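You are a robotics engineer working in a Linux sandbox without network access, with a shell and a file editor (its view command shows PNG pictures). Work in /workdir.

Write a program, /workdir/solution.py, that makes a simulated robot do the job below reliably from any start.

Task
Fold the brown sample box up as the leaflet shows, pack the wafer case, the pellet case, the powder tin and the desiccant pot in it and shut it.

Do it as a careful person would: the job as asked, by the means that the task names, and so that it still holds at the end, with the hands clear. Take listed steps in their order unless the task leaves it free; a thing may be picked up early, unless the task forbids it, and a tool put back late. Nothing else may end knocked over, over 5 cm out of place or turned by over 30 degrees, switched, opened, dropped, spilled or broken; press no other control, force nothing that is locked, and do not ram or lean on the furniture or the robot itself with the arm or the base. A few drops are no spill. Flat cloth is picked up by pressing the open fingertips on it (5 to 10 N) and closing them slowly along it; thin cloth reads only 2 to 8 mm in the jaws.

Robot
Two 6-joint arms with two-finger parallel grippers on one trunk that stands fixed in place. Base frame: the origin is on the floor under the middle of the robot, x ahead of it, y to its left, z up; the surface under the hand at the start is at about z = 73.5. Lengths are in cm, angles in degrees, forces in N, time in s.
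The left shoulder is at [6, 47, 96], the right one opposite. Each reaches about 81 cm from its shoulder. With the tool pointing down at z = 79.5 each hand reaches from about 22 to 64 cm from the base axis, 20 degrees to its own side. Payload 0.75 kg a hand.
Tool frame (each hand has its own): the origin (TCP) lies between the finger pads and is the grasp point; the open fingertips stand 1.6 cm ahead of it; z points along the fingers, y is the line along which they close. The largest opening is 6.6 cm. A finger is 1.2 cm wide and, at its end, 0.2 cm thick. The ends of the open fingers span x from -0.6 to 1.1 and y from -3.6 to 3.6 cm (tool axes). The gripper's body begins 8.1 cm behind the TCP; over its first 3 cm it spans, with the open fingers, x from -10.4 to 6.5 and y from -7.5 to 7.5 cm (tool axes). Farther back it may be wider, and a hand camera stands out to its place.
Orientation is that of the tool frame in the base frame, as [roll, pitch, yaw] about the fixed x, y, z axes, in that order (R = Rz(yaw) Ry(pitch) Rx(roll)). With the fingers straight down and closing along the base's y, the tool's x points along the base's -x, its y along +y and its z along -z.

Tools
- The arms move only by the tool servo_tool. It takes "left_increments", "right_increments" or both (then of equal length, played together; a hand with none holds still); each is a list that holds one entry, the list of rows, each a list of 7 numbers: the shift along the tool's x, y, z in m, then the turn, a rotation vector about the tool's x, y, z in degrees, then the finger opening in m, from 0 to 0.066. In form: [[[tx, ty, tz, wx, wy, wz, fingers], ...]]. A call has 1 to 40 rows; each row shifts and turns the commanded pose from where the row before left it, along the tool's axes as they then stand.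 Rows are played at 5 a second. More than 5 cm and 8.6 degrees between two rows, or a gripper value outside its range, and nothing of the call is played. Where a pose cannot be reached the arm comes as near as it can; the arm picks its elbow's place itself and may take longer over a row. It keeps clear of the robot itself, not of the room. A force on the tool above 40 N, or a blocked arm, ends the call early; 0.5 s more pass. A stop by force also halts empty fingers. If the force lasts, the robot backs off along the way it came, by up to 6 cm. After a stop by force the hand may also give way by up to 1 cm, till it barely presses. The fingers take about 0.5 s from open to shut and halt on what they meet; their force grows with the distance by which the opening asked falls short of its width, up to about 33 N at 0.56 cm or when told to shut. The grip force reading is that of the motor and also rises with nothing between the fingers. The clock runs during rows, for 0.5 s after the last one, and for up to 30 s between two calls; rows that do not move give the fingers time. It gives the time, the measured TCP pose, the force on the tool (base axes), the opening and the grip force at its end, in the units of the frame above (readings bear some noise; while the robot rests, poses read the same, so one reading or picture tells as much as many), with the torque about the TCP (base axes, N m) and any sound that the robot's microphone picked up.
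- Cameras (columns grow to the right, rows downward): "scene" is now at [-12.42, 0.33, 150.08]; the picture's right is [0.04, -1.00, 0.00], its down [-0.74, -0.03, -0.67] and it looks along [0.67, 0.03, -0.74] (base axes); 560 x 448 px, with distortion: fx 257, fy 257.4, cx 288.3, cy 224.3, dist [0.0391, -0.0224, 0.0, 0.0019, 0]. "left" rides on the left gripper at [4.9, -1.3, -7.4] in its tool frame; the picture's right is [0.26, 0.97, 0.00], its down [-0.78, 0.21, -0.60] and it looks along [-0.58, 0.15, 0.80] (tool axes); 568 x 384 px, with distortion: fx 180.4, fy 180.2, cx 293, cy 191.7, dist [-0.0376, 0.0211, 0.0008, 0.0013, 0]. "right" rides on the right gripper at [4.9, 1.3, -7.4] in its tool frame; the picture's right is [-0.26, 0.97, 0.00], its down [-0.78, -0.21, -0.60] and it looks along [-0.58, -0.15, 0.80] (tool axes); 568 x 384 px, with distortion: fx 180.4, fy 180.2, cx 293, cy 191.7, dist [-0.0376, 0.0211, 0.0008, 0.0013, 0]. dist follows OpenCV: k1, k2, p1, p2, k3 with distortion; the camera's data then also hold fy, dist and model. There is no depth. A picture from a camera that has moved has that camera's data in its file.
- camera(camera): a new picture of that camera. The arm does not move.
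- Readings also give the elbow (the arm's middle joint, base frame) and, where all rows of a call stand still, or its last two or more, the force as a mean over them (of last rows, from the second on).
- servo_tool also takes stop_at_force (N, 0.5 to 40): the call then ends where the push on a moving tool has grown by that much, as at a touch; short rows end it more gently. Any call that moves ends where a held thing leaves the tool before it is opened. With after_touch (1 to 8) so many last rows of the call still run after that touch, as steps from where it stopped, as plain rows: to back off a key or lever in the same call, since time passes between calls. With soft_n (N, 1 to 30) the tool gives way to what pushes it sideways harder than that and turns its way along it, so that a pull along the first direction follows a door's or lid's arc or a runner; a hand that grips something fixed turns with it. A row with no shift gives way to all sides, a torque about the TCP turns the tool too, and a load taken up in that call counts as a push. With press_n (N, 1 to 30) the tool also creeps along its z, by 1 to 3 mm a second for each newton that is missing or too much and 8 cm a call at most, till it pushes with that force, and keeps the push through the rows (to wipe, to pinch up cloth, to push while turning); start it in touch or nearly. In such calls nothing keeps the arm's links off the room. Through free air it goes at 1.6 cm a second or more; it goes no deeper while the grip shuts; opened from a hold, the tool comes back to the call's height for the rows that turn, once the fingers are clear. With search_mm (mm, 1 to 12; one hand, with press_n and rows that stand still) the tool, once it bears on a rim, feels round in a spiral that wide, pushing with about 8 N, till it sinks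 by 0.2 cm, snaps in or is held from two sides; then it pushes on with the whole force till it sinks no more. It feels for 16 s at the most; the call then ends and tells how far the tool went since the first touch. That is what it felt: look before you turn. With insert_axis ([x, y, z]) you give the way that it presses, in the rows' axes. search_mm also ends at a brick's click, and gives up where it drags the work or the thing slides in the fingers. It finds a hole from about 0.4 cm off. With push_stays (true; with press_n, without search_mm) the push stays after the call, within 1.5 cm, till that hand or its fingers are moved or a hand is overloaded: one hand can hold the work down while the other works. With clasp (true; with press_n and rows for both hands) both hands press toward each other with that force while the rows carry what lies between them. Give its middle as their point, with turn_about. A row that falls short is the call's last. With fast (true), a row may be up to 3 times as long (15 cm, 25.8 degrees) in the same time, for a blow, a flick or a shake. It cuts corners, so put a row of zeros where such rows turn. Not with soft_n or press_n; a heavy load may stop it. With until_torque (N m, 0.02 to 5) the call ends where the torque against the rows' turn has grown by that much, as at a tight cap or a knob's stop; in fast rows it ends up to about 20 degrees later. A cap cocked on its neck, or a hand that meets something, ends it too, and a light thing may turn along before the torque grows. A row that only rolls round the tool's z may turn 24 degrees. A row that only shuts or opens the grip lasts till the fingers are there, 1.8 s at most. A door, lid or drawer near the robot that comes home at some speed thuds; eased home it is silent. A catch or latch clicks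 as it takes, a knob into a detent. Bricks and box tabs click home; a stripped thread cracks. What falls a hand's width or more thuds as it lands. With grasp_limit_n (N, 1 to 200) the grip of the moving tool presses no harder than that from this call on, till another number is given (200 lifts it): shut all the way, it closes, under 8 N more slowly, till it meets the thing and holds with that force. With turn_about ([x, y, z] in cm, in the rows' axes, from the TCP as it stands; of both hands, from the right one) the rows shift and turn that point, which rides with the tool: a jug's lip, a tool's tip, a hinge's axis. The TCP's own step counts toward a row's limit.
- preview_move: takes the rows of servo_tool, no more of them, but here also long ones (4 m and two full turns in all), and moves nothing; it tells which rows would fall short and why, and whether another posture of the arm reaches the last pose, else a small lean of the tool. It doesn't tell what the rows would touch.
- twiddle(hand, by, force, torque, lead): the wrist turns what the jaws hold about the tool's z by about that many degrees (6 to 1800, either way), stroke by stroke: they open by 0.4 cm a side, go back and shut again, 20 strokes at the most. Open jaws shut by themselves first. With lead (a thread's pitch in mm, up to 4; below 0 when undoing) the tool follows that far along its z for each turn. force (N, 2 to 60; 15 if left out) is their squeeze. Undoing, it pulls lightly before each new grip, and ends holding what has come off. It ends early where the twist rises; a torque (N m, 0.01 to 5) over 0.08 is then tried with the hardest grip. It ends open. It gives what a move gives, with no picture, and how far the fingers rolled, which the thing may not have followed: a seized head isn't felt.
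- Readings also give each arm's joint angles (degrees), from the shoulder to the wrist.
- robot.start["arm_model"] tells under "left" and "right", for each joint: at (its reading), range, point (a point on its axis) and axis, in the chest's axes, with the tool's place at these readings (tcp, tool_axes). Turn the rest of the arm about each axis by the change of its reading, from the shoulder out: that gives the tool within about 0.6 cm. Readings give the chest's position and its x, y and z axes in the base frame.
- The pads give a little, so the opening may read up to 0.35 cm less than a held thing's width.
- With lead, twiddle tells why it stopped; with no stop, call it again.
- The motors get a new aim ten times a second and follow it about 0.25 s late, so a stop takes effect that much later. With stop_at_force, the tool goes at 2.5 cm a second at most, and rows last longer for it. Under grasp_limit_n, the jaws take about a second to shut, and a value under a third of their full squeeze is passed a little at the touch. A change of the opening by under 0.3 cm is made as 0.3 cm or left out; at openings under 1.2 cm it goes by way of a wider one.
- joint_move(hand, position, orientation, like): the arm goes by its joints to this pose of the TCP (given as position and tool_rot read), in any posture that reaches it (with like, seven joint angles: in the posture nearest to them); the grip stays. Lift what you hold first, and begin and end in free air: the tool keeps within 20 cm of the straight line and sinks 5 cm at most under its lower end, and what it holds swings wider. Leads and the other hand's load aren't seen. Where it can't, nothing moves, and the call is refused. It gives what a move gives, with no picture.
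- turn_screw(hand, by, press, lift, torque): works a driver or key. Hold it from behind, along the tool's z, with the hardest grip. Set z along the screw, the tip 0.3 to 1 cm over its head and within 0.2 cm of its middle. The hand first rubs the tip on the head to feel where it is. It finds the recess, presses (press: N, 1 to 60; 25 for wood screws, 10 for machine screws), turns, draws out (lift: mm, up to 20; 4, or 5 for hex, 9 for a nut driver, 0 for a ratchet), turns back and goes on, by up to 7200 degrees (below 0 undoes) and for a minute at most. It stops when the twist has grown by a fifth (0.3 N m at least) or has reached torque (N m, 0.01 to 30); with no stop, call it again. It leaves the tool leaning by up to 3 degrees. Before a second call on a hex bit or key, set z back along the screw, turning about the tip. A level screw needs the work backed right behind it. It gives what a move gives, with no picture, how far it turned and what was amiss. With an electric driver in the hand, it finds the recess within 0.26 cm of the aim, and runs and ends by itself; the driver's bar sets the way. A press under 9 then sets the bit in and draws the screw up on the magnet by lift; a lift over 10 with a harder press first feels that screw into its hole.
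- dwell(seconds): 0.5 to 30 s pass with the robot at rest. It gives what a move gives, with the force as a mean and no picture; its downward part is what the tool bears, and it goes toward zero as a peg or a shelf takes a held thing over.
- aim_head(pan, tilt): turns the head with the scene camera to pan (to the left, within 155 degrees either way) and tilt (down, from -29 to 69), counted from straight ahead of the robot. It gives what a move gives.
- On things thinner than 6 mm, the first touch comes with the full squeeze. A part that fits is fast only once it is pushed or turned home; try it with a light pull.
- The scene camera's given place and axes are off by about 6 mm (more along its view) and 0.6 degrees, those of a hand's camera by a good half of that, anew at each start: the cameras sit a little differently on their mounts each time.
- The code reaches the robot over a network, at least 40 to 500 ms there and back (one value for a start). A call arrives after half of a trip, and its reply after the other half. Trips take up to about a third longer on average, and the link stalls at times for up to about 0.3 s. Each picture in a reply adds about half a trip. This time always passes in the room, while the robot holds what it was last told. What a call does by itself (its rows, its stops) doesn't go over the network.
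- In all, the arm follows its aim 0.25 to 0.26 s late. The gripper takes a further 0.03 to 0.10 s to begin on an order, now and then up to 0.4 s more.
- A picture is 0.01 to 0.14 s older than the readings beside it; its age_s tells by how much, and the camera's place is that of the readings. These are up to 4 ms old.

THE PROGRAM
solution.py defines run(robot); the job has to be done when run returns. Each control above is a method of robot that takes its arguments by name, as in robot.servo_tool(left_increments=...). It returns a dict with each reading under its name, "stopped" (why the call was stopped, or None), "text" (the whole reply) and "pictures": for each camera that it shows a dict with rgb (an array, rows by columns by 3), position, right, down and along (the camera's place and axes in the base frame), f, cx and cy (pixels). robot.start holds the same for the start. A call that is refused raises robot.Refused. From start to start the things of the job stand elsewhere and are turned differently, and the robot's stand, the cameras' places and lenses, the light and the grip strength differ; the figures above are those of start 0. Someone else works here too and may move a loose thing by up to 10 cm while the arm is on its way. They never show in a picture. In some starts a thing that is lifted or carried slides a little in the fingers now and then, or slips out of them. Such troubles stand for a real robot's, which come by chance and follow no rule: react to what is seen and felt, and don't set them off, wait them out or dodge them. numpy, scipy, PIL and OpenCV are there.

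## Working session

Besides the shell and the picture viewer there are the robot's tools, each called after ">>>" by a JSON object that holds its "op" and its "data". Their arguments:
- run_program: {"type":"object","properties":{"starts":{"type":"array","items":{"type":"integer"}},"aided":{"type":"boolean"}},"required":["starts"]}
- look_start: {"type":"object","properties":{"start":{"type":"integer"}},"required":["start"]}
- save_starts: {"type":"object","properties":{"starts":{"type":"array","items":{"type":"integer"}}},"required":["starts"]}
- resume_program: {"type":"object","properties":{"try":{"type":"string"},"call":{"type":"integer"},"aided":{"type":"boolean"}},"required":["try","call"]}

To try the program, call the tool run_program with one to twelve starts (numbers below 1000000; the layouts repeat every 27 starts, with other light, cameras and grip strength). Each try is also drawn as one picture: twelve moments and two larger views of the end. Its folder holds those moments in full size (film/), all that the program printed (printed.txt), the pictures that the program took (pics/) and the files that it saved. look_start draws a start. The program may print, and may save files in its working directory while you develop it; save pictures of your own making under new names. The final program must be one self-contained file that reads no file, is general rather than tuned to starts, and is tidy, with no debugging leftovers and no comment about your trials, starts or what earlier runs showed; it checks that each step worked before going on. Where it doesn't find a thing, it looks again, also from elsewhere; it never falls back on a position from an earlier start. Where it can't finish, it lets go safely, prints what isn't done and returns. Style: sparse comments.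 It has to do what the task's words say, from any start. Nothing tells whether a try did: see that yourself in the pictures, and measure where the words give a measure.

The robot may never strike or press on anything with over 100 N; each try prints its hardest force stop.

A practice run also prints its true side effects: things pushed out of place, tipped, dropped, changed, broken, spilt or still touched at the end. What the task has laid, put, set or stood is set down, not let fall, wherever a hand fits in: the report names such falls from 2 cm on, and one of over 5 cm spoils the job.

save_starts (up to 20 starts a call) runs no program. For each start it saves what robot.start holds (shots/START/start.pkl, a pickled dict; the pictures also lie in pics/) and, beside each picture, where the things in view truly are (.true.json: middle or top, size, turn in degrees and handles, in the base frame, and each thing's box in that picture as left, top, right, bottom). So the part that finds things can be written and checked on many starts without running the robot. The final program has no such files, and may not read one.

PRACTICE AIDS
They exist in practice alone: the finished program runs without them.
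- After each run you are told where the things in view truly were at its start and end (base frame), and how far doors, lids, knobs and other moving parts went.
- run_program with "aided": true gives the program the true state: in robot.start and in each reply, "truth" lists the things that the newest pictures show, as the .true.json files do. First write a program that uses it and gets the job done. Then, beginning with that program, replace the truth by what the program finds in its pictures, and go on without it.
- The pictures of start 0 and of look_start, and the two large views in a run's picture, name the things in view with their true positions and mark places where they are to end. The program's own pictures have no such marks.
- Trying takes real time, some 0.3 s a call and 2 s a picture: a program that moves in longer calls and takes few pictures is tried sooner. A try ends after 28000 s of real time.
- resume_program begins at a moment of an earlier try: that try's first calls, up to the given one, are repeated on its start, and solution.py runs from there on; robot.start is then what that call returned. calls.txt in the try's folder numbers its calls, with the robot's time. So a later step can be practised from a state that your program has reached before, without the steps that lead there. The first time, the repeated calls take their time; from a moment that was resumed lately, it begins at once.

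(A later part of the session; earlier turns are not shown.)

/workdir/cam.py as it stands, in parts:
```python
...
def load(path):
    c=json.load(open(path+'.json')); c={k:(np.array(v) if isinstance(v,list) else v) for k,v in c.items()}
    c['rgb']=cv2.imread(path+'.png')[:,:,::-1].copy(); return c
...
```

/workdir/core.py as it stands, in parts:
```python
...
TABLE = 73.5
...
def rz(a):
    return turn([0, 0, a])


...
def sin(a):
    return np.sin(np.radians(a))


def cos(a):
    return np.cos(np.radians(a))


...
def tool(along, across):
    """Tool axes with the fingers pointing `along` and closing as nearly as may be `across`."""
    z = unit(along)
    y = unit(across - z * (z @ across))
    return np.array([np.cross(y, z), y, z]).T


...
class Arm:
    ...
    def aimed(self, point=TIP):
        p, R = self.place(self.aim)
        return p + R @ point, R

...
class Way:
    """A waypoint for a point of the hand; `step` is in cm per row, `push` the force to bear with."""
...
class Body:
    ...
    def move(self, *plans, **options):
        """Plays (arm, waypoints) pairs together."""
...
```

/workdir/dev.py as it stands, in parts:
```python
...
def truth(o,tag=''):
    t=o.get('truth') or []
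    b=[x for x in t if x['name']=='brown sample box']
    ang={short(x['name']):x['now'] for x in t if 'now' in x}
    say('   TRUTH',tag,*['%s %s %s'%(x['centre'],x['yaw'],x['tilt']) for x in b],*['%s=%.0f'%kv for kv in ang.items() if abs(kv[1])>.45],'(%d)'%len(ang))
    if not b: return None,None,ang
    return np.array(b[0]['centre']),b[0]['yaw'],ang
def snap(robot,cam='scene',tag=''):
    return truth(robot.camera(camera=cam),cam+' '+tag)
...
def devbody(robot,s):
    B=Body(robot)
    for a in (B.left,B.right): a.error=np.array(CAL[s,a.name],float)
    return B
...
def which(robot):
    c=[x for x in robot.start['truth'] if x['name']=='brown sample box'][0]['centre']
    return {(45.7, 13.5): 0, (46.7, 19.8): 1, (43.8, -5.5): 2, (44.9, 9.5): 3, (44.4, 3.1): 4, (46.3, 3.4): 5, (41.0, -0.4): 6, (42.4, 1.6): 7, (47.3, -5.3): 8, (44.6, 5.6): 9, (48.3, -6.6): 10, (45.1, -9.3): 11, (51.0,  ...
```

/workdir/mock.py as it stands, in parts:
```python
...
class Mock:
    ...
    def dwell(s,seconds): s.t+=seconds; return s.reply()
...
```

```bash
cd /workdir && cat dev.py && cat exp9.py && cat mk.sh lg.sh mock.py sheet.py
```

```text
# ---- dev helpers
import pickle
np.set_printoptions(precision=2, suppress=True, linewidth=200)
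STD = ('time','left_','right_','chest','head pan','left joints','right joints')
def say(*a):
    with open('log.txt','a') as f: print(*a,file=f)
def _note(self, o, rows):
    ex=' | '.join(l for l in o['text'].split('\n') if not l.startswith(STD))[:200]
    for a in rows:
        p,R=a.aimed(); R2=a.place(a.q)[1]
        say('%.1f'%o['time'],a.name[0],'aim',p-[0,0,TABLE],'err',a.tip()-p,'rot',rotvec(R2@R.T).round(1),'push',a.push.round(0),'F',a.force.round(0),'gap',a.opening,o[a.name+'_grasp_force'],ex)
    with open('log.pkl','ab') as f: pickle.dump(([dict(name=a.name,aim=a.aim,pull=a.pull,slack=a.slack,sent=a.sent,push=a.push,q=a.q,error=a.error,moved=a in rows) for a in (self.left,self.right)],{k:v for k,v in o.items() if k not in('pictures',)}),f)
Body.note=_note
PIV={'left side':(-8.1,0),'right side':(8.1,0),'front wall':(0,-7.68),'back wall':(0,7.63)}
def short(n): return n[17:].replace('left ','L').replace('right ','R').replace(' ','')
def truth(o,tag=''):
    t=o.get('truth') or []
    b=[x for x in t if x['name']=='brown sample box']
    ang={short(x['name']):x['now'] for x in t if 'now' in x}
    say('   TRUTH',tag,*['%s %s %s'%(x['centre'],x['yaw'],x['tilt']) for x in b],*['%s=%.0f'%kv for kv in ang.items() if abs(kv[1])>.45],'(%d)'%len(ang))
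    if not b: return None,None,ang
    return np.array(b[0]['centre']),b[0]['yaw'],ang
def snap(robot,cam='scene',tag=''):
    return truth(robot.camera(camera=cam),cam+' '+tag)
CAL={(5,'left'):[0.09,0.3,0.08,-0.93,-1.25,3.26,0.09,0.27,0.04,-0.21,-0.17,-0.07,-0.49,-0.17,-0.02,0.2,-0.3,0],
(5,'right'):[1.04,0.82,-0.81,-3.27,1.94,0.34,-0.19,0.43,0.06,-0.11,-0.06,-0.05,0.38,0.02,-0.19,-0.07,-0.05,0.03],
(10,'left'):[0.14,0.17,-0.07,0.34,-2.54,-1.28,0.18,-0.19,-0.05,-0.26,0.06,0.03,-0.55,0.19,0.03,0.02,-0.03,0],
(10,'right'):[0.38,0.14,0.35,-1.41,-1.68,-0.59,0.18,0.2,-0.15,0.18,0,-0.02,-0.59,0.1,-0.19,-0.24,-0.42,0.01],
(23,'left'):[0.96,-0.03,-0.16,-1.15,-2.01,-0.39,-0.07,0.12,0.22,-0.01,0.19,-0.01,-0.46,0.38,-0.14,0.12,0.14,-0.03],
(23,'right'):[-0.67,0.27,-0.68,0.81,5.48,-1.01,0.12,0.15,0.09,-0.4,-0.24,-0.03,1.19,-0.13,-0.11,0.33,0.73,-0.02]}
def devbody(robot,s):
    B=Body(robot)
    for a in (B.left,B.right): a.error=np.array(CAL[s,a.name],float)
    return B
def run(robot):
    try: main(robot)
    except Failed as e: say('FAILED',e); print('FAILED',e)
def which(robot):
    c=[x for x in robot.start['truth'] if x['name']=='brown sample box'][0]['centre']
    return {(45.7, 13.5): 0, (46.7, 19.8): 1, (43.8, -5.5): 2, (44.9, 9.5): 3, (44.4, 3.1): 4, (46.3, 3.4): 5, (41.0, -0.4): 6, (42.4, 1.6): 7, (47.3, -5.3): 8, (44.6, 5.6): 9, (48.3, -6.6): 10, (45.1, -9.3): 11, (51.0, 2.3): 12, (46.6, -7.5): 13, (47.2, 0.2): 14, (40.6, 3.1): 15, (46.9, -3.2): 16, (45.5, -12.0): 17, (40.8, 6.0): 18, (47.5, -5.6): 19, (43.1, 2.6): 20, (42.6, 3.5): 21, (42.0, -1.3): 22, (45.5, -1.0): 23, (49.4, -2.0): 24, (47.4, 4.8): 25, (47.2, -0.5): 26}[tuple(c[:2])]
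def main(robot):
    s=which(robot); B=devbody(robot,s); L,R=B.left,B.right
    c,yaw,_=truth(robot.start)
    def P(u,v,h): return np.r_[c[:2],TABLE]+rz(yaw)@[u,v,h]
    def V(*a): return rz(yaw)@a
    RL=tool(V(0,-.85,-1),V(1,0,0)); RR=tool(V({5:.3,10:.6}[s],0,-1),V(-1,0,0))
    B.move((L,[Way(P(2,6.5,8),RL,6.6),Way(P(2,6.5,1.5))]),(R,[Way(P(-10,-5,8),RR,6.6)]))
    B.move((L,[Way(P(2,6.5,.35),step=.5),Way(push=[0,0,-18],rows=4)]))
    k=dict(point=(0,3.3,1.6)); v=-4; Ln=4.85; N=6; D=5
    def A(a,r): return P(-8.1-r*cos(a),v,r*sin(a))
    for i in range(3):
        c,yaw,_=snap(robot,'right')
        B.move((R,[Way(P(-13.5,v,2),RR,**k),Way(P(-13.5,v,0.1),step=.7,**k),Way(push=[0,0,-D],rows=2,**k),
            Way(P(-12.95,v,0),push=V(N,0,-D),rows=3,**k),Way(push=V(N,0,-D),rows=2,**k),
            Way(push=V(N,0,0),rows=2,**k)]+[Way(A(a,Ln),push=V(N*cos(a),0,-N*sin(a)*.5),step=.4,**k) for a in (5,10,20,28)]))
        ok=snap(robot,'right','28')[2].get('Lside',99)>12
        B.move((R,[Way(A(8,Ln),push=V(N/2,0,0),step=.6,**k),Way(P(-13.6,v,.3),step=.6,**k)]))
        if ok: break
    else: return
    c,yaw,_=snap(robot,'right','down')
    B.move((R,[Way(P(-13.6,v,0),push=[0,0,-2],rows=2,**k),Way(P(-12.2,v,0),push=V(1.5,0,-1.5),step=.4,**k)]))
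    snap(robot,'right','under')
    RF=tool(V(.2,.45,-1),V(-1,0,0))
    B.move((R,[Way(A(15,3.9),step=.5,**k),Way(A(35,3.7),step=.6,**k),Way(A(60,3.5),RF,step=.6,**k)]))
    snap(robot,'right','60')
    for top in {5:(90,120,150),10:(105,135,165)}[s]:
        B.move((R,[Way(A(a,3.5),step=.9,**k) for a in np.linspace(60,top,6)]))
        snap(robot,'right','top %d'%top)
        B.move((R,[Way(A(a,3.5),step=1.5,**k) for a in np.linspace(top,10,6)]))
        snap(robot,'right','released')
        B.move((R,[Way(A(35,3.5),**k)]))
    B.move((R,[Way(A(10,3.5),**k)]))
    robot.dwell(seconds=10); snap(robot,'right','10s')
    B.move((R,[Way(P(-14,v,2),**k),Way(P(-14,v,9),**k)]))
    snap(robot,'left')
    robot.dwell(seconds=10); snap(robot,'scene','20s')
#!/bin/bash
cat core.py dev.py "$@" > solution.py; python3 -m py_compile solution.py; date
#!/bin/bash
cat runs/$1/log.txt | sed 's/rot \[[^]]*\]//; s/  */ /g' | cut -c1-${2:-130}
import sys,pickle,numpy as np,runpy,os
from kin import *
class Mock:
    class Refused(Exception): pass
    def __init__(s,n):
        s.start=pickle.load(open(f'/workdir/shots/{n}/start.pkl','rb')); s.start['truth']=__import__('json').load(open(f'/workdir/shots/{n}/pics/000_scene.true.json'))['things']
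        s.st={a:[np.array(s.start[a+'_position'])+[0,0,.4],rpy([180,0,180]),np.array(s.start[a+'_joint angles']),6.6] for a in('left','right')}; s.t=0; s.n=0
    def reply(s,txt=''):
        o={'time':round(s.t,1),'stopped':None,'text':txt,'pictures':{}}; s.n+=1
        for a,(p,R,q,g) in s.st.items():
            o.update({a+'_position':list(p),a+'_tool_rot':list(Rot.from_matrix(R).as_euler('xyz',degrees=True)),a+'_contact_force':[0,0,0],a+'_wrist_torque':[0,0,0],a+'_finger_gap':g,a+'_grasp_force':0,a+'_joint angles':list(q)})
        return o
    def servo_tool(s,**k):
        txt=''
        for a in s.st:
            rows=k.get(a+'_increments')
            if not rows: continue
            S=s.st[a]; assert len(rows[0])<=40; worst=None
            for r in rows[0]:
                assert np.linalg.norm(r[:3])<=.05 and np.linalg.norm(r[3:6])<=8.6 and 0<=r[6]<=.066001,r
                S[0]=S[0]+S[1]@r[:3]*100; S[1]=S[1]@Rot.from_rotvec(r[3:6],degrees=True).as_matrix(); S[3]=r[6]*100
                q=ik(a,S[0],S[1])
                if q is None: worst='stretched'; continue
                c=[x+360*np.round((S[2]-x)/360) for x in(q,flip(q))]; q=min(c,key=lambda x:np.abs(x-S[2]).sum()); S[2]=q
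                m=np.minimum(q-LO,HI-q); m[2]=99; m[3]=q[3]-OFF-8
                if m.min()<2: worst=q.round(0)
            if worst is not None: print('!!!! LIMIT call',s.n+1,a,S[0].round(1),worst)
            s.t+=len(rows[0])*.2
        s.t+=.7
        return s.reply(txt)
    def camera(s,camera): s.n+=1; return {'pictures':s.start['pictures'],'truth':s.start['truth']}
    def dwell(s,seconds): s.t+=seconds; return s.reply()
    def aim_head(s,**k): return s.reply()
if __name__=='__main__':
    src=os.path.abspath('solution.py'); os.makedirs('/tmp/m',exist_ok=True); os.chdir('/tmp/m')
    m=Mock(int(sys.argv[1])); runpy.run_path(src)['run'](m); print('END',m.t,m.n)
import sys,glob,cv2,numpy as np,os
run=sorted(glob.glob('runs/*'))[-1] if sys.argv[1]=='-' else glob.glob('runs/'+sys.argv[1]+'*')[0]
fs=sorted(glob.glob(run+'/pics/*.png'))
fs=[f for f in fs if not os.path.basename(f).startswith('000')]
sel=eval('fs['+sys.argv[2]+']') if len(sys.argv)>2 else fs
n=int(sys.argv[3]) if len(sys.argv)>3 else 3
ims=[]
for f in sel:
    im=cv2.imread(f)
    if 'scene' in f:
        import cam
        c=cam.load(f[:-4]); u,v=cam.proj(c,[44,2,77])[0]; s=c['f']/257
        M=np.array([[3/s,0,284-u*3/s],[0,3/s,192-v*3/s]]); im=cv2.warpAffine(im,M,(568,384),flags=cv2.INTER_CUBIC)
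    else: im=cv2.rotate(im,cv2.ROTATE_180)
    cv2.putText(im,os.path.basename(f)[:-4],(5,20),0,.6,(0,0,255),2); ims.append(im)
while len(ims)%n: ims.append(ims[0]*0)
cv2.imwrite('v/a.jpg',np.vstack([np.hstack(ims[i:i+n]) for i in range(0,len(ims),n)]),[1,88])
print(run,len(fs))
```

View /workdir/start0/pics/000_scene.png

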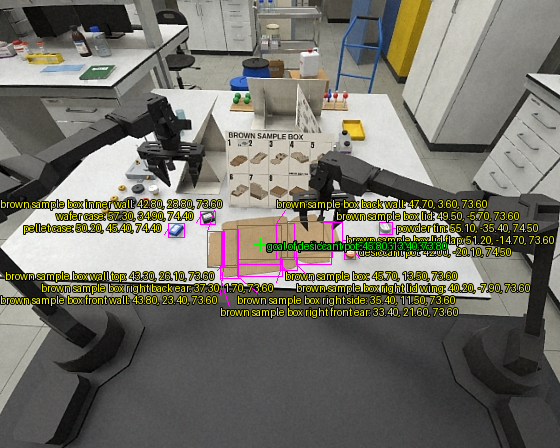

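```bash
cd /workdir && ls -t v | head -30; ls runs; ./lg.sh 016_start5 150 | head -60; cat runs/016_start5/printed.txt | tail -20
```

```text
a.jpg
mos.png
c.png
b.jpg
a.png
b.png
003_start0
004_start0
005_start23
006_start23
007_start23
008_start23
009_start23
010_start23
011_start10
011_start23
011_start5
012_start23
013_start10
013_start23
013_start5
014_start10
014_start23
014_start5
015_start10
015_start5
016_start10
016_start5
 TRUTH [46.3, 3.4, 73.6] 3.0 0 (10)
3.6 l aim [47.96 10. 1.5 ] err [-0.01 0.08 -0.14] push [0. 0. 0.] F [-5. 3. 3.] gap 6.6 0.1 
3.6 r aim [36.58 -2.12 8. ] err [-0.01 0.02 0.28] push [0. 0. 0.] F [-0. 1. 4.] gap 6.6 0.2 
5.6 l aim [47.96 10. 0.35] err [ 0.19 -0.11 0.34] push [ 0. 0. -18.] F [ 5. -8. 33.] gap 6.48 0.1 
 TRUTH right [46.5, 3.3, 73.6] 3.0 0 (10)
10.9 r aim [37.5 -1.18 3.23] err [ 3.06 -1.81 -0.04] push [ 5. 0. -1.] F [ 1. 1. -5.] gap 6.6 0.1 
 TRUTH right 28 [46.8, 3.6, 73.6] 5.0 0 backwall=0 Rbackear=2 lid=-0 Lbackear=1 (10)
12.6 r aim [36.28 -1.24 1.25] err [-0.05 0.14 0.18] push [0. 0. 0.] F [2. 4. 1.] gap 6.6 0.1 
 TRUTH right [46.8, 3.6, 73.6] 5.0 0 backwall=0 Rbackear=2 lid=-0 Lbackear=1 (10)
17.7 r aim [37.97 -1.3 3.23] err [ 0.41 -0.69 -1.23] push [ 5. 0. -1.] F [-6. -1. -8.] gap 6.6 0.4 
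 TRUTH right 28 [47.3, 4.0, 73.8] 7.0 1 backwall=2 Lside=12 Rbackear=2 Lbackear=1 (10)
19.4 r aim [36.76 -1.4 1.25] err [-0.13 0. -0.3 ] push [0. 0. 0.] F [ 4. 9. -2.] gap 6.6 0.1 
 TRUTH right down [47.3, 4.0, 73.6] 7.0 0 backwall=0 Rbackear=2 lid=-0 Lbackear=1 (10)
21.3 r aim [38.83 -1.29 0.95] err [ 0.61 -0.44 0.09] push [ 1. 0. -2.] F [-5. -9. 2.] gap 6.6 0.0 
 TRUTH right under [47.3, 4.0, 73.6] 7.0 0 backwall=0 Rbackear=2 lid=-0 Lbackear=1 (10)
24.1 r aim [41.26 -1.02 3.57] err [-0.04 -0.11 -0.33] push [0. 0. 0.] F [ 7. 8. -5.] gap 6.6 0.0 
 TRUTH right 60 [47.3, 4.0, 73.6] 7.0 0 backwall=0 Rbackear=2 lid=-0 Lbackear=1 (10)
25.9 r aim [43. -0.8 4.04] err [0.02 0.09 0.09] push [0. 0. 0.] F [-6. -6. 2.] gap 6.6 0.1 
 TRUTH right top 90 [47.3, 4.0, 73.6] 7.0 0 backwall=0 Rbackear=2 lid=-0 Lbackear=1 (10)
27.9 r aim [39.58 -1.22 1.15] err [0.13 0.09 0.2 ] push [0. 0. 0.] F [2. 2. 4.] gap 6.6 0.1 
 TRUTH right released [47.3, 4.0, 73.6] 7.0 0 backwall=0 Rbackear=2 lid=-0 Lbackear=1 (10)
28.8 r aim [40.15 -1.15 2.55] err [-0.15 -0.02 -0.49] push [0. 0. 0.] F [ 0. -0. -5.] gap 6.6 0.1 
30.8 r aim [44.74 -0.59 3.57] err [-0.06 0. 0.16] push [0. 0. 0.] F [-7. -7. 2.] gap 6.6 0.0 
 TRUTH right top 120 [47.3, 4.0, 73.6] 7.0 0 backwall=0 Rbackear=2 lid=-0 Lbackear=1 (10)
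32.9 r aim [39.58 -1.22 1.15] err [0.28 0.09 0.23] push [0. 0. 0.] F [2. 1. 3.] gap 6.6 0.0 
 TRUTH right released [47.3, 4.0, 73.6] 7.0 0 backwall=0 Rbackear=2 lid=-0 Lbackear=1 (10)
33.8 r aim [40.15 -1.15 2.55] err [-0.08 0.09 -0.49] push [0. 0. 0.] F [ 1. 1. -5.] gap 6.6 0.1 
36.8 r aim [46.01 -0.43 2.29] err [-0.07 0.18 0.01] push [0. 0. 0.] F [-7. -7. 3.] gap 6.6 0.1 
 TRUTH right top 150 [47.3, 4.0, 73.6] 7.0 0 backwall=0 Rbackear=2 lid=-0 Lbackear=1 (10)
39.7 r aim [39.58 -1.22 1.15] err [0.2 0.14 0.23] push [0. 0. 0.] F [0. 1. 4.] gap 6.6 0.0 
 TRUTH right released [47.3, 4.0, 73.6] 7.0 0 backwall=0 Rbackear=2 lid=-0 Lbackear=1 (10)
40.6 r aim [40.15 -1.15 2.55] err [-0.09 0.12 -0.45] push [0. 0. 0.] F [ 1. 1. -6.] gap 6.6 0.0 
41.4 r aim [39.58 -1.22 1.15] err [0.14 0.12 0.33] push [0. 0. 0.] F [0. 1. 2.] gap 6.6 0.0 
 TRUTH right 10s [47.3, 4.1, 73.6] 7.0 0 backwall=0 Rbackear=2 lid=-0 Lbackear=1 (10)
53.2 r aim [37.14 -1.52 9.54] err [-0.26 -0. -0.3 ] push [0. 0. 0.] F [ 1. -0. -5.] gap 6.6 0.0 
 TRUTH left [47.3, 4.1, 73.6] 7.0 0 backwall=0 Rbackear=2 lid=-0 Lbackear=1 (10)
 TRUTH scene 20s [47.3, 4.1, 73.6] 7.0 0 backwall=0 Rbackear=2 lid=-0 Lbackear=1 (10)
```

View /workdir/v/a.jpg

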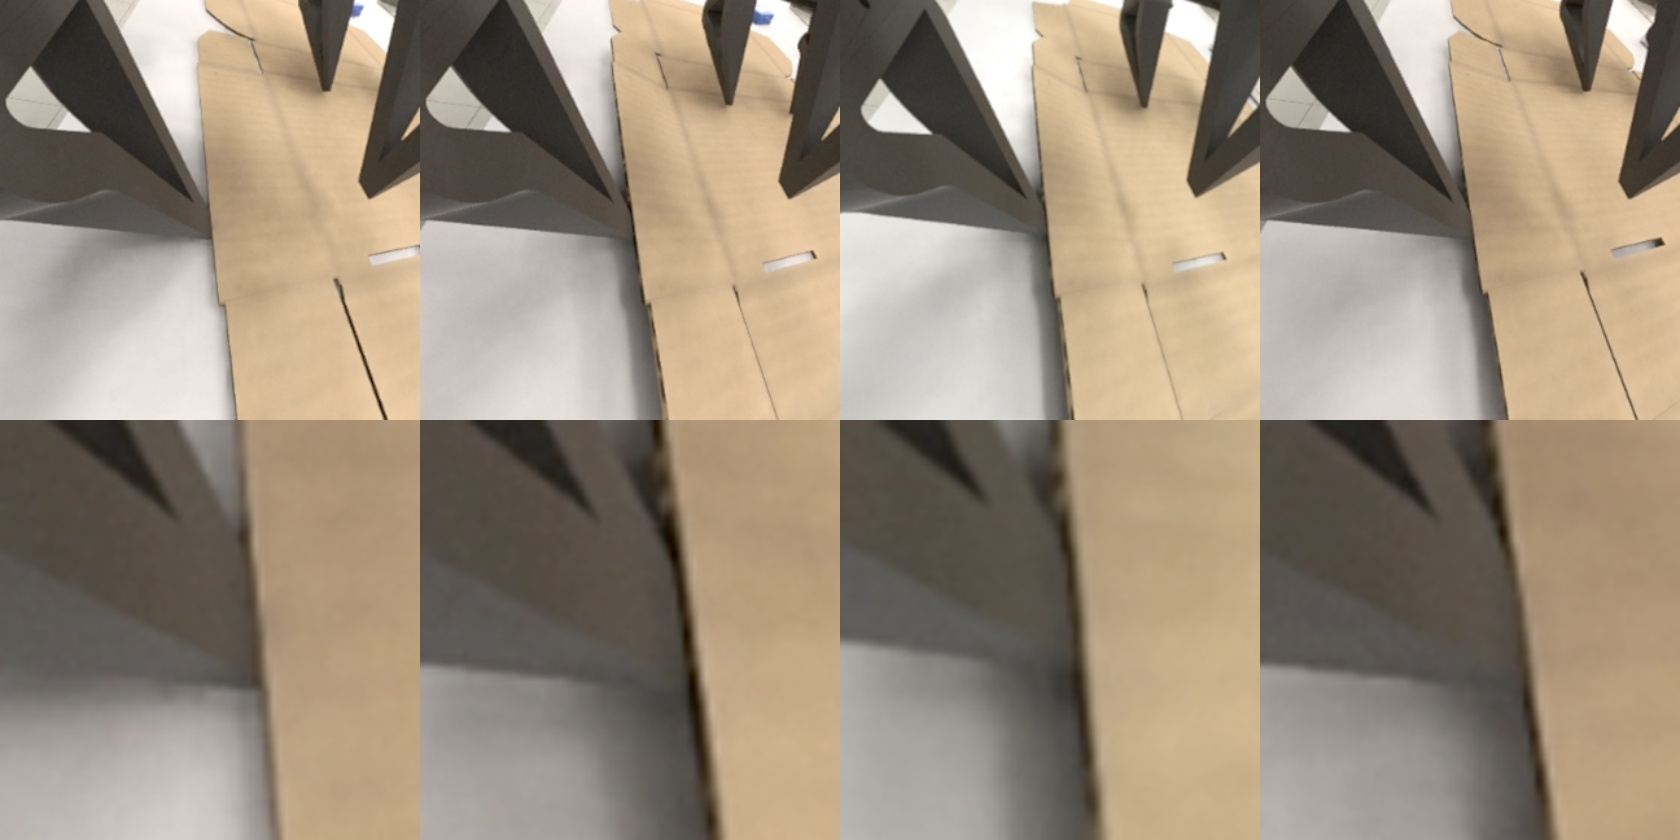

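```bash
cd /workdir && ./lg.sh 016_start10 150 | grep TRUTH; ls runs/016_start10 runs/016_start10/pics | head -70; cat shots/5/pics/000_scene.true.json | head -c 2500
```

```text
 TRUTH [48.3, -6.6, 73.6] 1.0 0 (10)
 TRUTH right [48.3, -6.7, 73.6] 1.0 0 (10)
 TRUTH right 28 [48.7, -6.3, 73.6] 4.0 0 Lside=1 (10)
 TRUTH right [48.7, -6.3, 73.6] 4.0 0 Lside=1 (10)
 TRUTH right 28 [49.0, -6.0, 73.6] 5.0 0 backwall=0 Lside=1 Rbackear=2 lid=-1 Lbackear=1 (10)
 TRUTH right [49.0, -6.0, 73.6] 5.0 0 backwall=0 Lside=1 Rbackear=2 lid=-1 Lbackear=1 (10)
 TRUTH right 28 [49.3, -5.8, 73.6] 7.0 0 backwall=0 Lside=1 Rbackear=2 lid=-0 Lbackear=1 (10)
runs/016_start10:
calls.txt
film
film.png
log.pkl
log.txt
pics
printed.txt
solution.py

runs/016_start10/pics:
000_left.json
000_left.png
000_right.json
000_right.png
000_scene.json
000_scene.png
004_right.json
004_right.png
007_right.json
007_right.png
009_right.json
009_right.png
012_right.json
012_right.png
014_right.json
014_right.png
017_right.json
017_right.png
{"time_s": 0.0, "things": [{"name": "brown sample box", "centre": [46.3, 3.4, 73.6], "size": [16.3, 15.3, 0.3], "yaw": 3.0, "tilt": 0, "foot_top_z": [73.5, 73.8], "box": [299, 246, 347, 291]}, {"name": "wafer case", "centre": [40.8, 45.2, 74.4], "size": [4.6, 4.6, 1.8], "yaw": -163.0, "tilt": 0, "foot_top_z": [73.5, 75.3], "box": [202, 246, 217, 260]}, {"name": "brown sample box inside", "top": [46.3, 3.6, 73.8], "size": [13.6, 11.6], "yaw": 3.0}, {"name": "pellet case", "centre": [55.6, 37.8, 74.4], "size": [4.8, 3.6, 1.8], "yaw": 36.0, "tilt": 0, "foot_top_z": [73.5, 75.3], "box": [237, 223, 249, 235]}, {"name": "powder tin", "centre": [46.0, -20.0, 74.5], "size": [4.4, 4.4, 2.0], "yaw": -151.0, "tilt": 0, "foot_top_z": [73.5, 75.5], "box": [387, 274, 402, 289]}, {"name": "desiccant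 pot", "centre": [34.8, -15.5, 74.5], "size": [3.6, 3.6, 2.0], "yaw": 0.0, "tilt": 0, "foot_top_z": [73.5, 75.5], "box": [373, 301, 386, 315]}, {"name": "brown sample box left front ear", "centre": [36.3, -7.3, 73.6], "handles": [[37.3, -9.5, 73.6]], "moves": "turns", "axis": [-1.0, -0.04, 0.0], "pivot": [36.1, -4.4, 73.6], "now": -0.0, "shut_open": [90.0, 0.0], "box": [343, 291, 363, 305]}, {"name": "brown sample box left side", "centre": [35.8, 2.9, 73.6], "moves": "turns", "axis": [-0.04, 1.0, 0.0], "pivot": [38.2, 3.0, 73.6], "now": -0.0, "shut_open": [90.0, 0.0], "box": [297, 281, 344, 304]}, {"name": "brown sample box front wall", "centre": [46.8, -6.7, 73.6], "moves": "turns", "axis": [-1.0, -0.04, 0.0], "pivot": [46.7, -4.3, 73.6], "now": -0.0, "shut_open": [90.0, 0.0], "box": [345, 253, 362, 294]}, {"name": "brown sample box wall top", "centre": [46.9, -9.4, 73.6], "moves": "turns", "axis": [-1.0, -0.04, 0.0], "pivot": [46.9, -9.1, 73.6], "now": -0.0, "shut_open": [90.0, 0.0], "box": [360, 255, 363, 293]}, {"name": "brown sample box inner wall", "centre": [47.0, -12.1, 73.6], "handles": [[47.1, -13.7, 73.6]], "moves": "turns", "axis": [-1.0, -0.04, 0.0], "pivot": [46.9, -9.7, 73.6], "now": 0.0, "shut_open": [90.0, 0.0], "box": [362, 256, 378, 295]}, {"name": "brown sample box left back ear", "centre": [35.4, 12.9, 73.6], "handles": [[36.2, 15.0, 73.6]], "moves": "turns", "axis": [1.0, 0.04, 0.0], "pivot": [35.4, 10.2, 73.6], "now": 0.0, "shut_open": [90.0, 0.0], "box": [282, 280, 300, 294]}, {"name": "brown sample box back wall", "centre": [45.9, 13.5, 73.6], "moves": "turns", "axis": [1.0, 0.04, 0.0], "pivot": [46.0, 11.0, 73.6], "now": -0.0, "shut_open": [90.0, 0.0]
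```

```bash
cd /workdir && for f in v/c.png v/b.jpg v/a.png v/b.png v/mos.png; do python3 -c "
import cv2,sys
print('$f',cv2.imread('$f').shape)"; done; ls runs/003_start0/pics runs/004_start0/pics; python3 - <<'E'
import json,glob
seen={}
for f in glob.glob('/workdir/shots/*/pics/*.true.json'):
    for t in json.load(open(f))['things']:
        if t['name'] not in seen: seen[t['name']]=t
for k,t in seen.items(): print(k,{a:b for a,b in t.items() if a in('handles','shut_open','size')})
E
```

```text
v/c.png (900, 1400, 3)
v/b.jpg (768, 1704, 3)
v/a.png (420, 1680, 3)
v/b.png (800, 1450, 3)
v/mos.png (933, 1733, 3)
runs/003_start0/pics:
000_left.json
000_left.png
000_right.json
000_right.png
000_scene.json
000_scene.png
003_right.json
003_right.png
005_right.json
005_right.png
008_right.json
008_right.png
010_right.json
010_right.png
012_right.json
012_right.png
014_right.json
014_right.png
017_right.json
017_right.png
019_right.json
019_right.png
022_right.json
022_right.png
024_right.json
024_right.png
026_scene.json
026_scene.png

runs/004_start0/pics:
000_left.json
000_left.png
000_right.json
000_right.png
000_scene.json
000_scene.png
004_left.json
004_left.png
007_left.json
007_left.png
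009_left.json
009_left.png
011_left.json
011_left.png
015_left.json
015_left.png
017_left.json
017_left.png
020_left.json
020_left.png
022_left.json
022_left.png
027_right.json
027_right.png
029_right.json
029_right.png
032_right.json
032_right.png
035_right.json
035_right.png
038_right.json
038_right.png
040_right.json
040_right.png
brown sample box {'size': [16.3, 15.3, 0.3]}
wafer case {'size': [4.6, 4.6, 1.8]}
brown sample box inside {'size': [13.6, 11.6]}
pellet case {'size': [4.8, 3.6, 1.8]}
powder tin {'size': [4.4, 4.4, 2.0]}
desiccant pot {'size': [3.6, 3.6, 2.0]}
brown sample box left front ear {'handles': [[35.8, -3.4, 73.6]], 'shut_open': [90.0, 0.0]}
brown sample box wall top {'shut_open': [90.0, 0.0]}
brown sample box inner wall {'handles': [[45.5, -7.6, 73.6]], 'shut_open': [90.0, 0.0]}
brown sample box front wall {'shut_open': [90.0, 0.0]}
brown sample box left side {'shut_open': [90.0, 0.0]}
brown sample box right front ear {'handles': [[55.5, -2.6, 73.6]], 'shut_open': [90.0, 0.0]}
brown sample box left back ear {'handles': [[34.9, 21.2, 73.6]], 'shut_open': [90.0, 0.0]}
column lid {'size': [5.0, 5.0, 2.1]}
brown sample box right side {'shut_open': [90.0, 0.0]}
brown sample box back wall {'shut_open': [90.0, 0.0]}
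brown sample box left lid wing {'handles': [[34.5, 20.0, 73.6]], 'shut_open': [90.0, 0.0]}
brown sample box lid {'shut_open': [90.0, 0.0]}
brown sample box lid flap {'handles': [[45.4, 28.9, 73.6]], 'shut_open': [90.0, 0.0]}
brown sample box right lid wing {'handles': [[50.5, 18.2, 73.6]], 'shut_open': [90.0, 0.0]}
brown sample box right back ear {'handles': [[52.8, 9.5, 73.6]], 'shut_open': [90.0, 0.0]}
```

View /workdir/v/b.png

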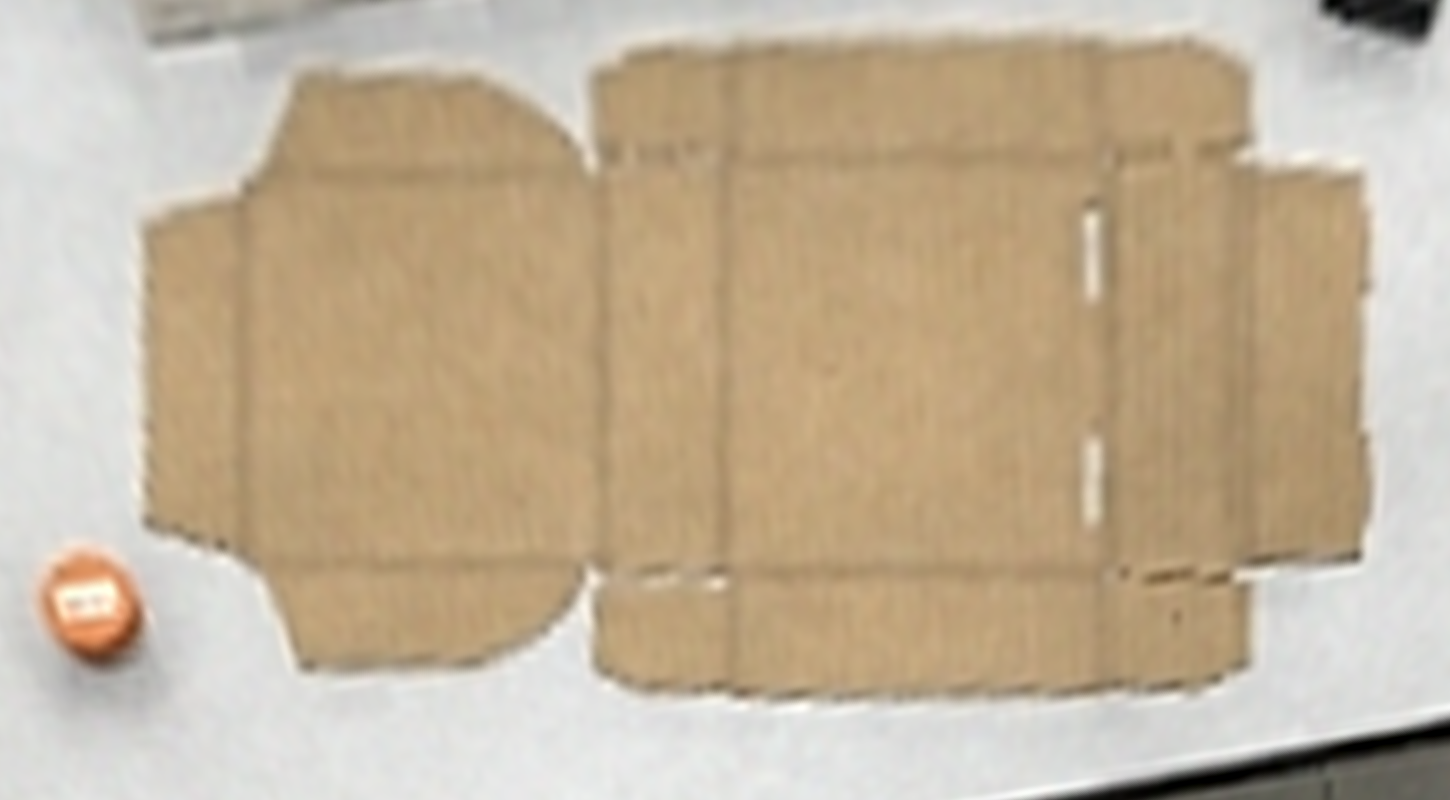

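View /workdir/v/mos.png

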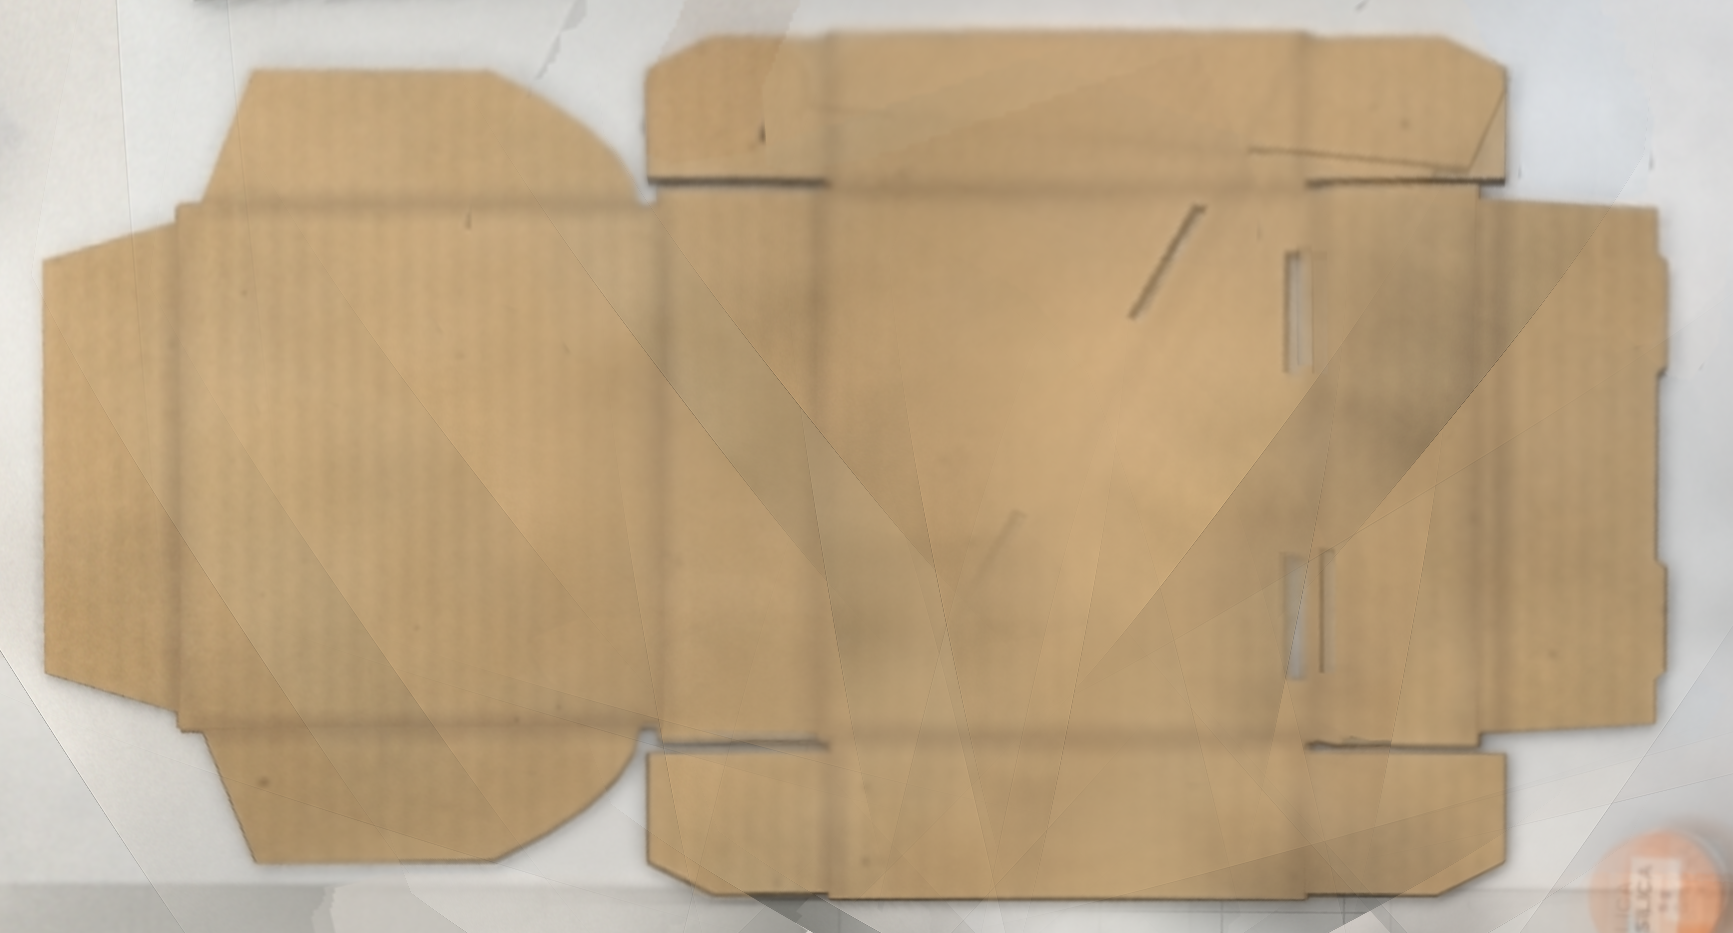

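```bash
cd /workdir && cat > exp10.py <<'E'
def main(robot):
    s=which(robot); B=devbody(robot,s); L,R=B.left,B.right
    c,yaw,_=truth(robot.start)
    def P(u,v,h): return np.r_[c[:2],TABLE]+rz(yaw)@[u,v,h]
    def V(*a): return rz(yaw)@a
    def T(t): return tool(V(-sin(t),0,-cos(t)),V(-1,0,0))
    v=-3; G={5:5,10:8,23:5}[s]; D=20
    k=dict(point=(0,-3.3,1.6))
    B.move((R,[Way(P(-6.9,v,8),T(-4),6.6,**k),Way(P(-6.9,v,1.5),**k)]))
    B.move((R,[Way(P(-6.9,v,.2),step=.5,**k),Way(push=[0,0,-D],rows=4,**k)]))
    snap(robot,'right','pressed')
    B.move((R,[Way(push=[0,0,-D],gap=4.5,rows=4)]),grasp_limit_n=G)
    c,yaw,_=snap(robot,'right','closed')
    k=dict(point=(0,-R.opening/2,1.6))
    for t in (5,15,30,42):
        B.move((R,[Way(R=T(t),push=[0,0,-D],rows=4,**k)]))
        snap(robot,'right','tilt %d'%t)
    B.move((R,[Way(gap=6.6,push=[0,0,-8],rows=3),Way(R.aimed()[0]+V(-1.5,0,3),rows=2),Way(R.aimed()[0]+V(-3,0,7))]),grasp_limit_n=200)
    c,yaw,a=snap(robot,'right','released')
    if a.get('Lside',99)<5: return
    RL=tool(V(0,-.85,-1),V(1,0,0)); RR=T(-30)
    k=dict(point=(0,3.3,1.6))
    def A(a,r): return P(-8.1-r*cos(a),v,r*sin(a))
    B.move((L,[Way(P(2,5,8),RL,6.6),Way(P(2,5,1.5))]),(R,[Way(P(-14,v,6),RR,6.6,**k)]))
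    B.move((L,[Way(P(2,5,.35),step=.5),Way(push=[0,0,-15],rows=4)]))
    B.move((R,[Way(P(-14,v,1),**k),Way(P(-14,v,0),push=[0,0,-1],step=.5,**k),Way(P(-12.2,v,0),push=V(1.5,0,-1),step=.5,**k)]))
    snap(robot,'right','under')
    RF=tool(V(.2,.45,-1),V(-1,0,0))
    B.move((R,[Way(A(15,3.9),step=.5,**k),Way(A(35,3.7),step=.6,**k),Way(A(60,3.5),RF,step=.6,**k)]))
    snap(robot,'right','60')
    for top in {5:(90,120,150),10:(105,135,165),23:(165,165)}[s]:
        B.move((R,[Way(A(a,3.5),step=.9,**k) for a in np.linspace(60,top,6)]))
        snap(robot,'right','top %d'%top)
        B.move((R,[Way(A(a,3.5),step=1.5,**k) for a in np.linspace(top,10,6)]))
        snap(robot,'right','released')
        B.move((R,[Way(A(35,3.5),**k)]))
    B.move((R,[Way(A(10,3.5),**k)]))
    robot.dwell(seconds=10); snap(robot,'right','10s')
    B.move((R,[Way(P(-14,v,2),**k),Way(P(-14,v,9),**k)]))
    snap(robot,'left')
    robot.dwell(seconds=20); snap(robot,'scene','30s')
E
./mk.sh exp10.py; for s in 5 10; do python3 mock.py $s; done; rm -f /tmp/m/log.*
```

```text
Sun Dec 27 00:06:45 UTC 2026
!!!! LIMIT call 8 right [37.6 -1.6 73.4] [ 52.  68.   0.  39.   9.  84. -42.]
FAILED the right hand cannot reach [38.5 -0.  73.6] [ 50.9   70.75  28.53  17.41  91.21 -42.15]
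END 10.3 9
FAILED the right hand cannot reach [40.4 -9.7 73.6] [ 38.8   70.12  35.08  23.74 104.94 -51.79]
END 11.6 11
```

>>> {"op": "run_program", "data": {"starts": [5,10], "aided": true}}

```text
start 5: the program ran to its end; ended at 15 s after 9 calls; force stops 0; side effects: courier box is still touched; courier box left side is still touched; picture: runs/017_start5/film.png
truly, at the start (base frame, cm): brown sample box middle [46.3, 3.4, 73.6], turned 3.0 degrees; wafer case middle [40.8, 45.2, 74.4], turned -163.0 degrees; brown sample box inside top [46.3, 3.6, 73.8], turned 3.0 degrees; pellet case middle [55.6, 37.8, 74.4], turned 36.0 degrees; powder tin middle [46.0, -20.0, 74.5], turned -151.0 degrees; desiccant pot middle [34.8, -15.5, 74.5], turned 0.0 degrees; brown sample box left front ear middle [36.3, -7.3, 73.6], turned to -0.0 degrees (shut 90.0, open 0.0); brown sample box left side middle [35.8, 2.9, 73.6], turned to -0.0 degrees (shut 90.0, open 0.0); brown sample box front wall middle [46.8, -6.7, 73.6], turned to -0.0 degrees (shut 90.0, open 0.0); brown sample box wall top middle [46.9, -9.4, 73.6], turned to -0.0 degrees (shut 90.0, open 0.0); brown sample box inner wall middle [47.0, -12.1, 73.6], turned to 0.0 degrees (shut 90.0, open 0.0); brown sample box left back ear middle [35.4, 12.9, 73.6], turned to 0.0 degrees (shut 90.0, open 0.0); brown sample box back wall middle [45.9, 13.5, 73.6], turned to -0.0 degrees (shut 90.0, open 0.0); brown sample box right front ear middle [57.3, -6.4, 73.6], turned to -0.0 degrees (shut 90.0, open 0.0); brown sample box left lid wing middle [35.9, 22.9, 73.6], turned to 0.0 degrees (shut 90.0, open 0.0); brown sample box right side middle [56.9, 3.9, 73.6], turned to -0.0 degrees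 (shut 90.0, open 0.0)
truly, at the end (base frame, cm): brown sample box middle [46.0, 3.4, 73.6], turned 3.0 degrees; wafer case middle [40.8, 45.2, 74.4], turned -163.0 degrees; brown sample box inside top [46.0, 3.6, 73.8], turned 3.0 degrees; pellet case middle [55.6, 37.8, 74.4], turned 36.0 degrees; powder tin middle [46.0, -20.0, 74.5], turned -151.0 degrees; desiccant pot middle [34.8, -15.5, 74.5], turned 0.0 degrees; brown sample box left side middle [35.6, 3.0, 74.3], turned to 15.5 degrees (shut 90.0, open 0.0); brown sample box left front ear middle [36.0, -7.3, 74.3], turned to 0.0 degrees (shut 90.0, open 0.0); brown sample box front wall middle [46.5, -6.6, 73.7], turned to 0.0 degrees (shut 90.0, open 0.0); brown sample box left back ear middle [35.1, 13.0, 74.3], turned to 0.0 degrees (shut 90.0, open 0.0); brown sample box wall top middle [46.6, -9.4, 73.7], turned to -0.0 degrees (shut 90.0, open 0.0); brown sample box inner wall middle [46.7, -12.1, 73.7], turned to -0.0 degrees (shut 90.0, open 0.0); brown sample box back wall middle [45.6, 13.5, 73.6], turned to 0.1 degrees (shut 90.0, open 0.0); brown sample box right side middle [56.6, 3.9, 73.7], turned to -0.0 degrees (shut 90.0, open 0.0); brown sample box right front ear middle [57.0, -6.3, 73.7], turned to 0.0 degrees (shut 90.0, open 0.0); brown sample box left lid wing middle [35.6, 22.9, 73.7], turned to 0.0 degrees (shut 90.0, open 0.0)
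truly, parts that move: brown sample box left front ear turns from 90 (shut) to 0 (open) degrees: -0 at the start, -0 to -0 on the way, 0 at the end; brown sample box left side turns from 90 (shut) to 0 (open) degrees: -0 at the start, -0 to 15.5 on the way, 15.5 at the end; brown sample box front wall turns from 90 (shut) to 0 (open) degrees: -0 at the start, -0 to -0 on the way, 0 at the end; brown sample box wall top turns from 90 (shut) to 0 (open) degrees: -0 at the start, -0 to -0 on the way, -0 at the end; brown sample box inner wall turns from 90 (shut) to 0 (open) degrees: 0 at the start, 0 to 0 on the way, -0 at the end; brown sample box left back ear turns from 90 (shut) to 0 (open) degrees: 0 at the start, 0 to 0 on the way, 0 at the end; brown sample box back wall turns from 90 (shut) to 0 (open) degrees: -0 at the start, -0 to 0.1 on the way, 0.1 at the end; brown sample box right front ear turns from 90 (shut) to 0 (open) degrees: -0 at the start, -0 to -0 on the way, 0 at the end
FAILED the right hand cannot reach [38.8  0.  73.6] [ 50.84  70.31  29.19  17.6   90.78 -41.3 ]

start 10: the program ran to its end; ended at 21 s after 11 calls; force stops 0; side effects: courier box is still touched; courier box left side is still touched; picture: runs/017_start10/film.png
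truly, at the start (base frame, cm): brown sample box middle [48.3, -6.6, 73.6], turned 1.0 degrees; wafer case middle [42.9, 32.0, 74.4], turned -160.0 degrees; brown sample box inside top [48.3, -6.5, 73.8], turned 1.0 degrees; pellet case middle [57.0, 41.1, 74.4], turned -23.0 degrees; powder tin middle [52.6, -29.8, 74.5], turned -125.0 degrees; desiccant pot middle [44.6, -43.2, 74.5], turned -157.0 degrees; brown sample box left side middle [37.7, -6.9, 73.6], turned to -0.0 degrees (shut 90.0, open 0.0); brown sample box left front ear middle [38.0, -17.1, 73.6], turned to -0.0 degrees (shut 90.0, open 0.0); brown sample box left lid wing middle [38.3, 13.1, 73.6], turned to 0.0 degrees (shut 90.0, open 0.0); brown sample box left back ear middle [37.5, 3.1, 73.6], turned to 0.0 degrees (shut 90.0, open 0.0); brown sample box front wall middle [48.5, -16.7, 73.6], turned to -0.0 degrees (shut 90.0, open 0.0); brown sample box lid middle [47.8, 13.0, 73.6], turned to 0.0 degrees (shut 90.0, open 0.0); brown sample box wall top middle [48.6, -19.5, 73.6], turned to -0.0 degrees (shut 90.0, open 0.0); brown sample box back wall middle [48.1, 3.4, 73.6], turned to -0.0 degrees (shut 90.0, open 0.0); brown sample box inner wall middle [48.7, -22.2, 73.6], turned to 0.0 degrees (shut 90.0, open 0.0); brown sample box lid flap middle [47.6, 22.1, 73.6], turned to 0.0 degrees (shut 90.0, open 0.0)
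truly, at the end (base frame, cm): brown sample box middle [48.2, -6.5, 73.6], turned 2.0 degrees; wafer case middle [42.9, 32.0, 74.4], turned -160.0 degrees; brown sample box inside top [48.2, -6.3, 73.8], turned 2.0 degrees; pellet case middle [57.0, 41.1, 74.4], turned -23.0 degrees; powder tin middle [52.6, -29.8, 74.5], turned -125.0 degrees; desiccant pot middle [44.6, -43.2, 74.5], turned -157.0 degrees; brown sample box left side middle [38.0, -6.9, 74.9], turned to 31.1 degrees (shut 90.0, open 0.0); brown sample box left front ear middle [38.4, -17.1, 74.9], turned to 0.0 degrees (shut 90.0, open 0.0); brown sample box front wall middle [48.6, -16.5, 73.7], turned to 0.0 degrees (shut 90.0, open 0.0); brown sample box left back ear middle [37.6, 3.1, 74.9], turned to 0.0 degrees (shut 90.0, open 0.0); brown sample box wall top middle [48.7, -19.3, 73.7], turned to -0.0 degrees (shut 90.0, open 0.0); brown sample box back wall middle [47.7, 3.6, 73.6], turned to 0.1 degrees (shut 90.0, open 0.0); brown sample box inner wall middle [48.8, -22.0, 73.7], turned to -0.0 degrees (shut 90.0, open 0.0); brown sample box right side middle [58.7, -6.0, 73.7], turned to 0.1 degrees (shut 90.0, open 0.0); brown sample box right front ear middle [59.1, -16.2, 73.7], turned to -0.0 degrees (shut 90.0, open 0.0); brown sample box left lid wing middle [37.8, 13.1, 73.7], turned to 0.0 degrees (shut 90.0, open 0.0)
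truly, parts that move: brown sample box left side turns from 90 (shut) to 0 (open) degrees: -0 at the start, -0 to 31.1 on the way, 31.1 at the end; brown sample box left front ear turns from 90 (shut) to 0 (open) degrees: -0 at the start, -0 to -0 on the way, 0 at the end; brown sample box left lid wing turns from 90 (shut) to 0 (open) degrees: 0 at the start, 0 to 0 on the way, 0 at the end; brown sample box left back ear turns from 90 (shut) to 0 (open) degrees: 0 at the start, 0 to 0 on the way, 0 at the end; brown sample box front wall turns from 90 (shut) to 0 (open) degrees: -0 at the start, -0 to -0 on the way, 0 at the end; brown sample box lid turns from 90 (shut) to 0 (open) degrees: 0 at the start, 0 to 0 on the way, 0 at the end; brown sample box wall top turns from 90 (shut) to 0 (open) degrees: -0 at the start, -0 to -0 on the way, -0 at the end; brown sample box back wall turns from 90 (shut) to 0 (open) degrees: -0 at the start, -0 to 0.1 on the way, 0.1 at the end
FAILED the right hand cannot reach [40.8 -9.7 73.7] [ 38.75  70.06  34.65  23.76 105.41 -51.65]
```

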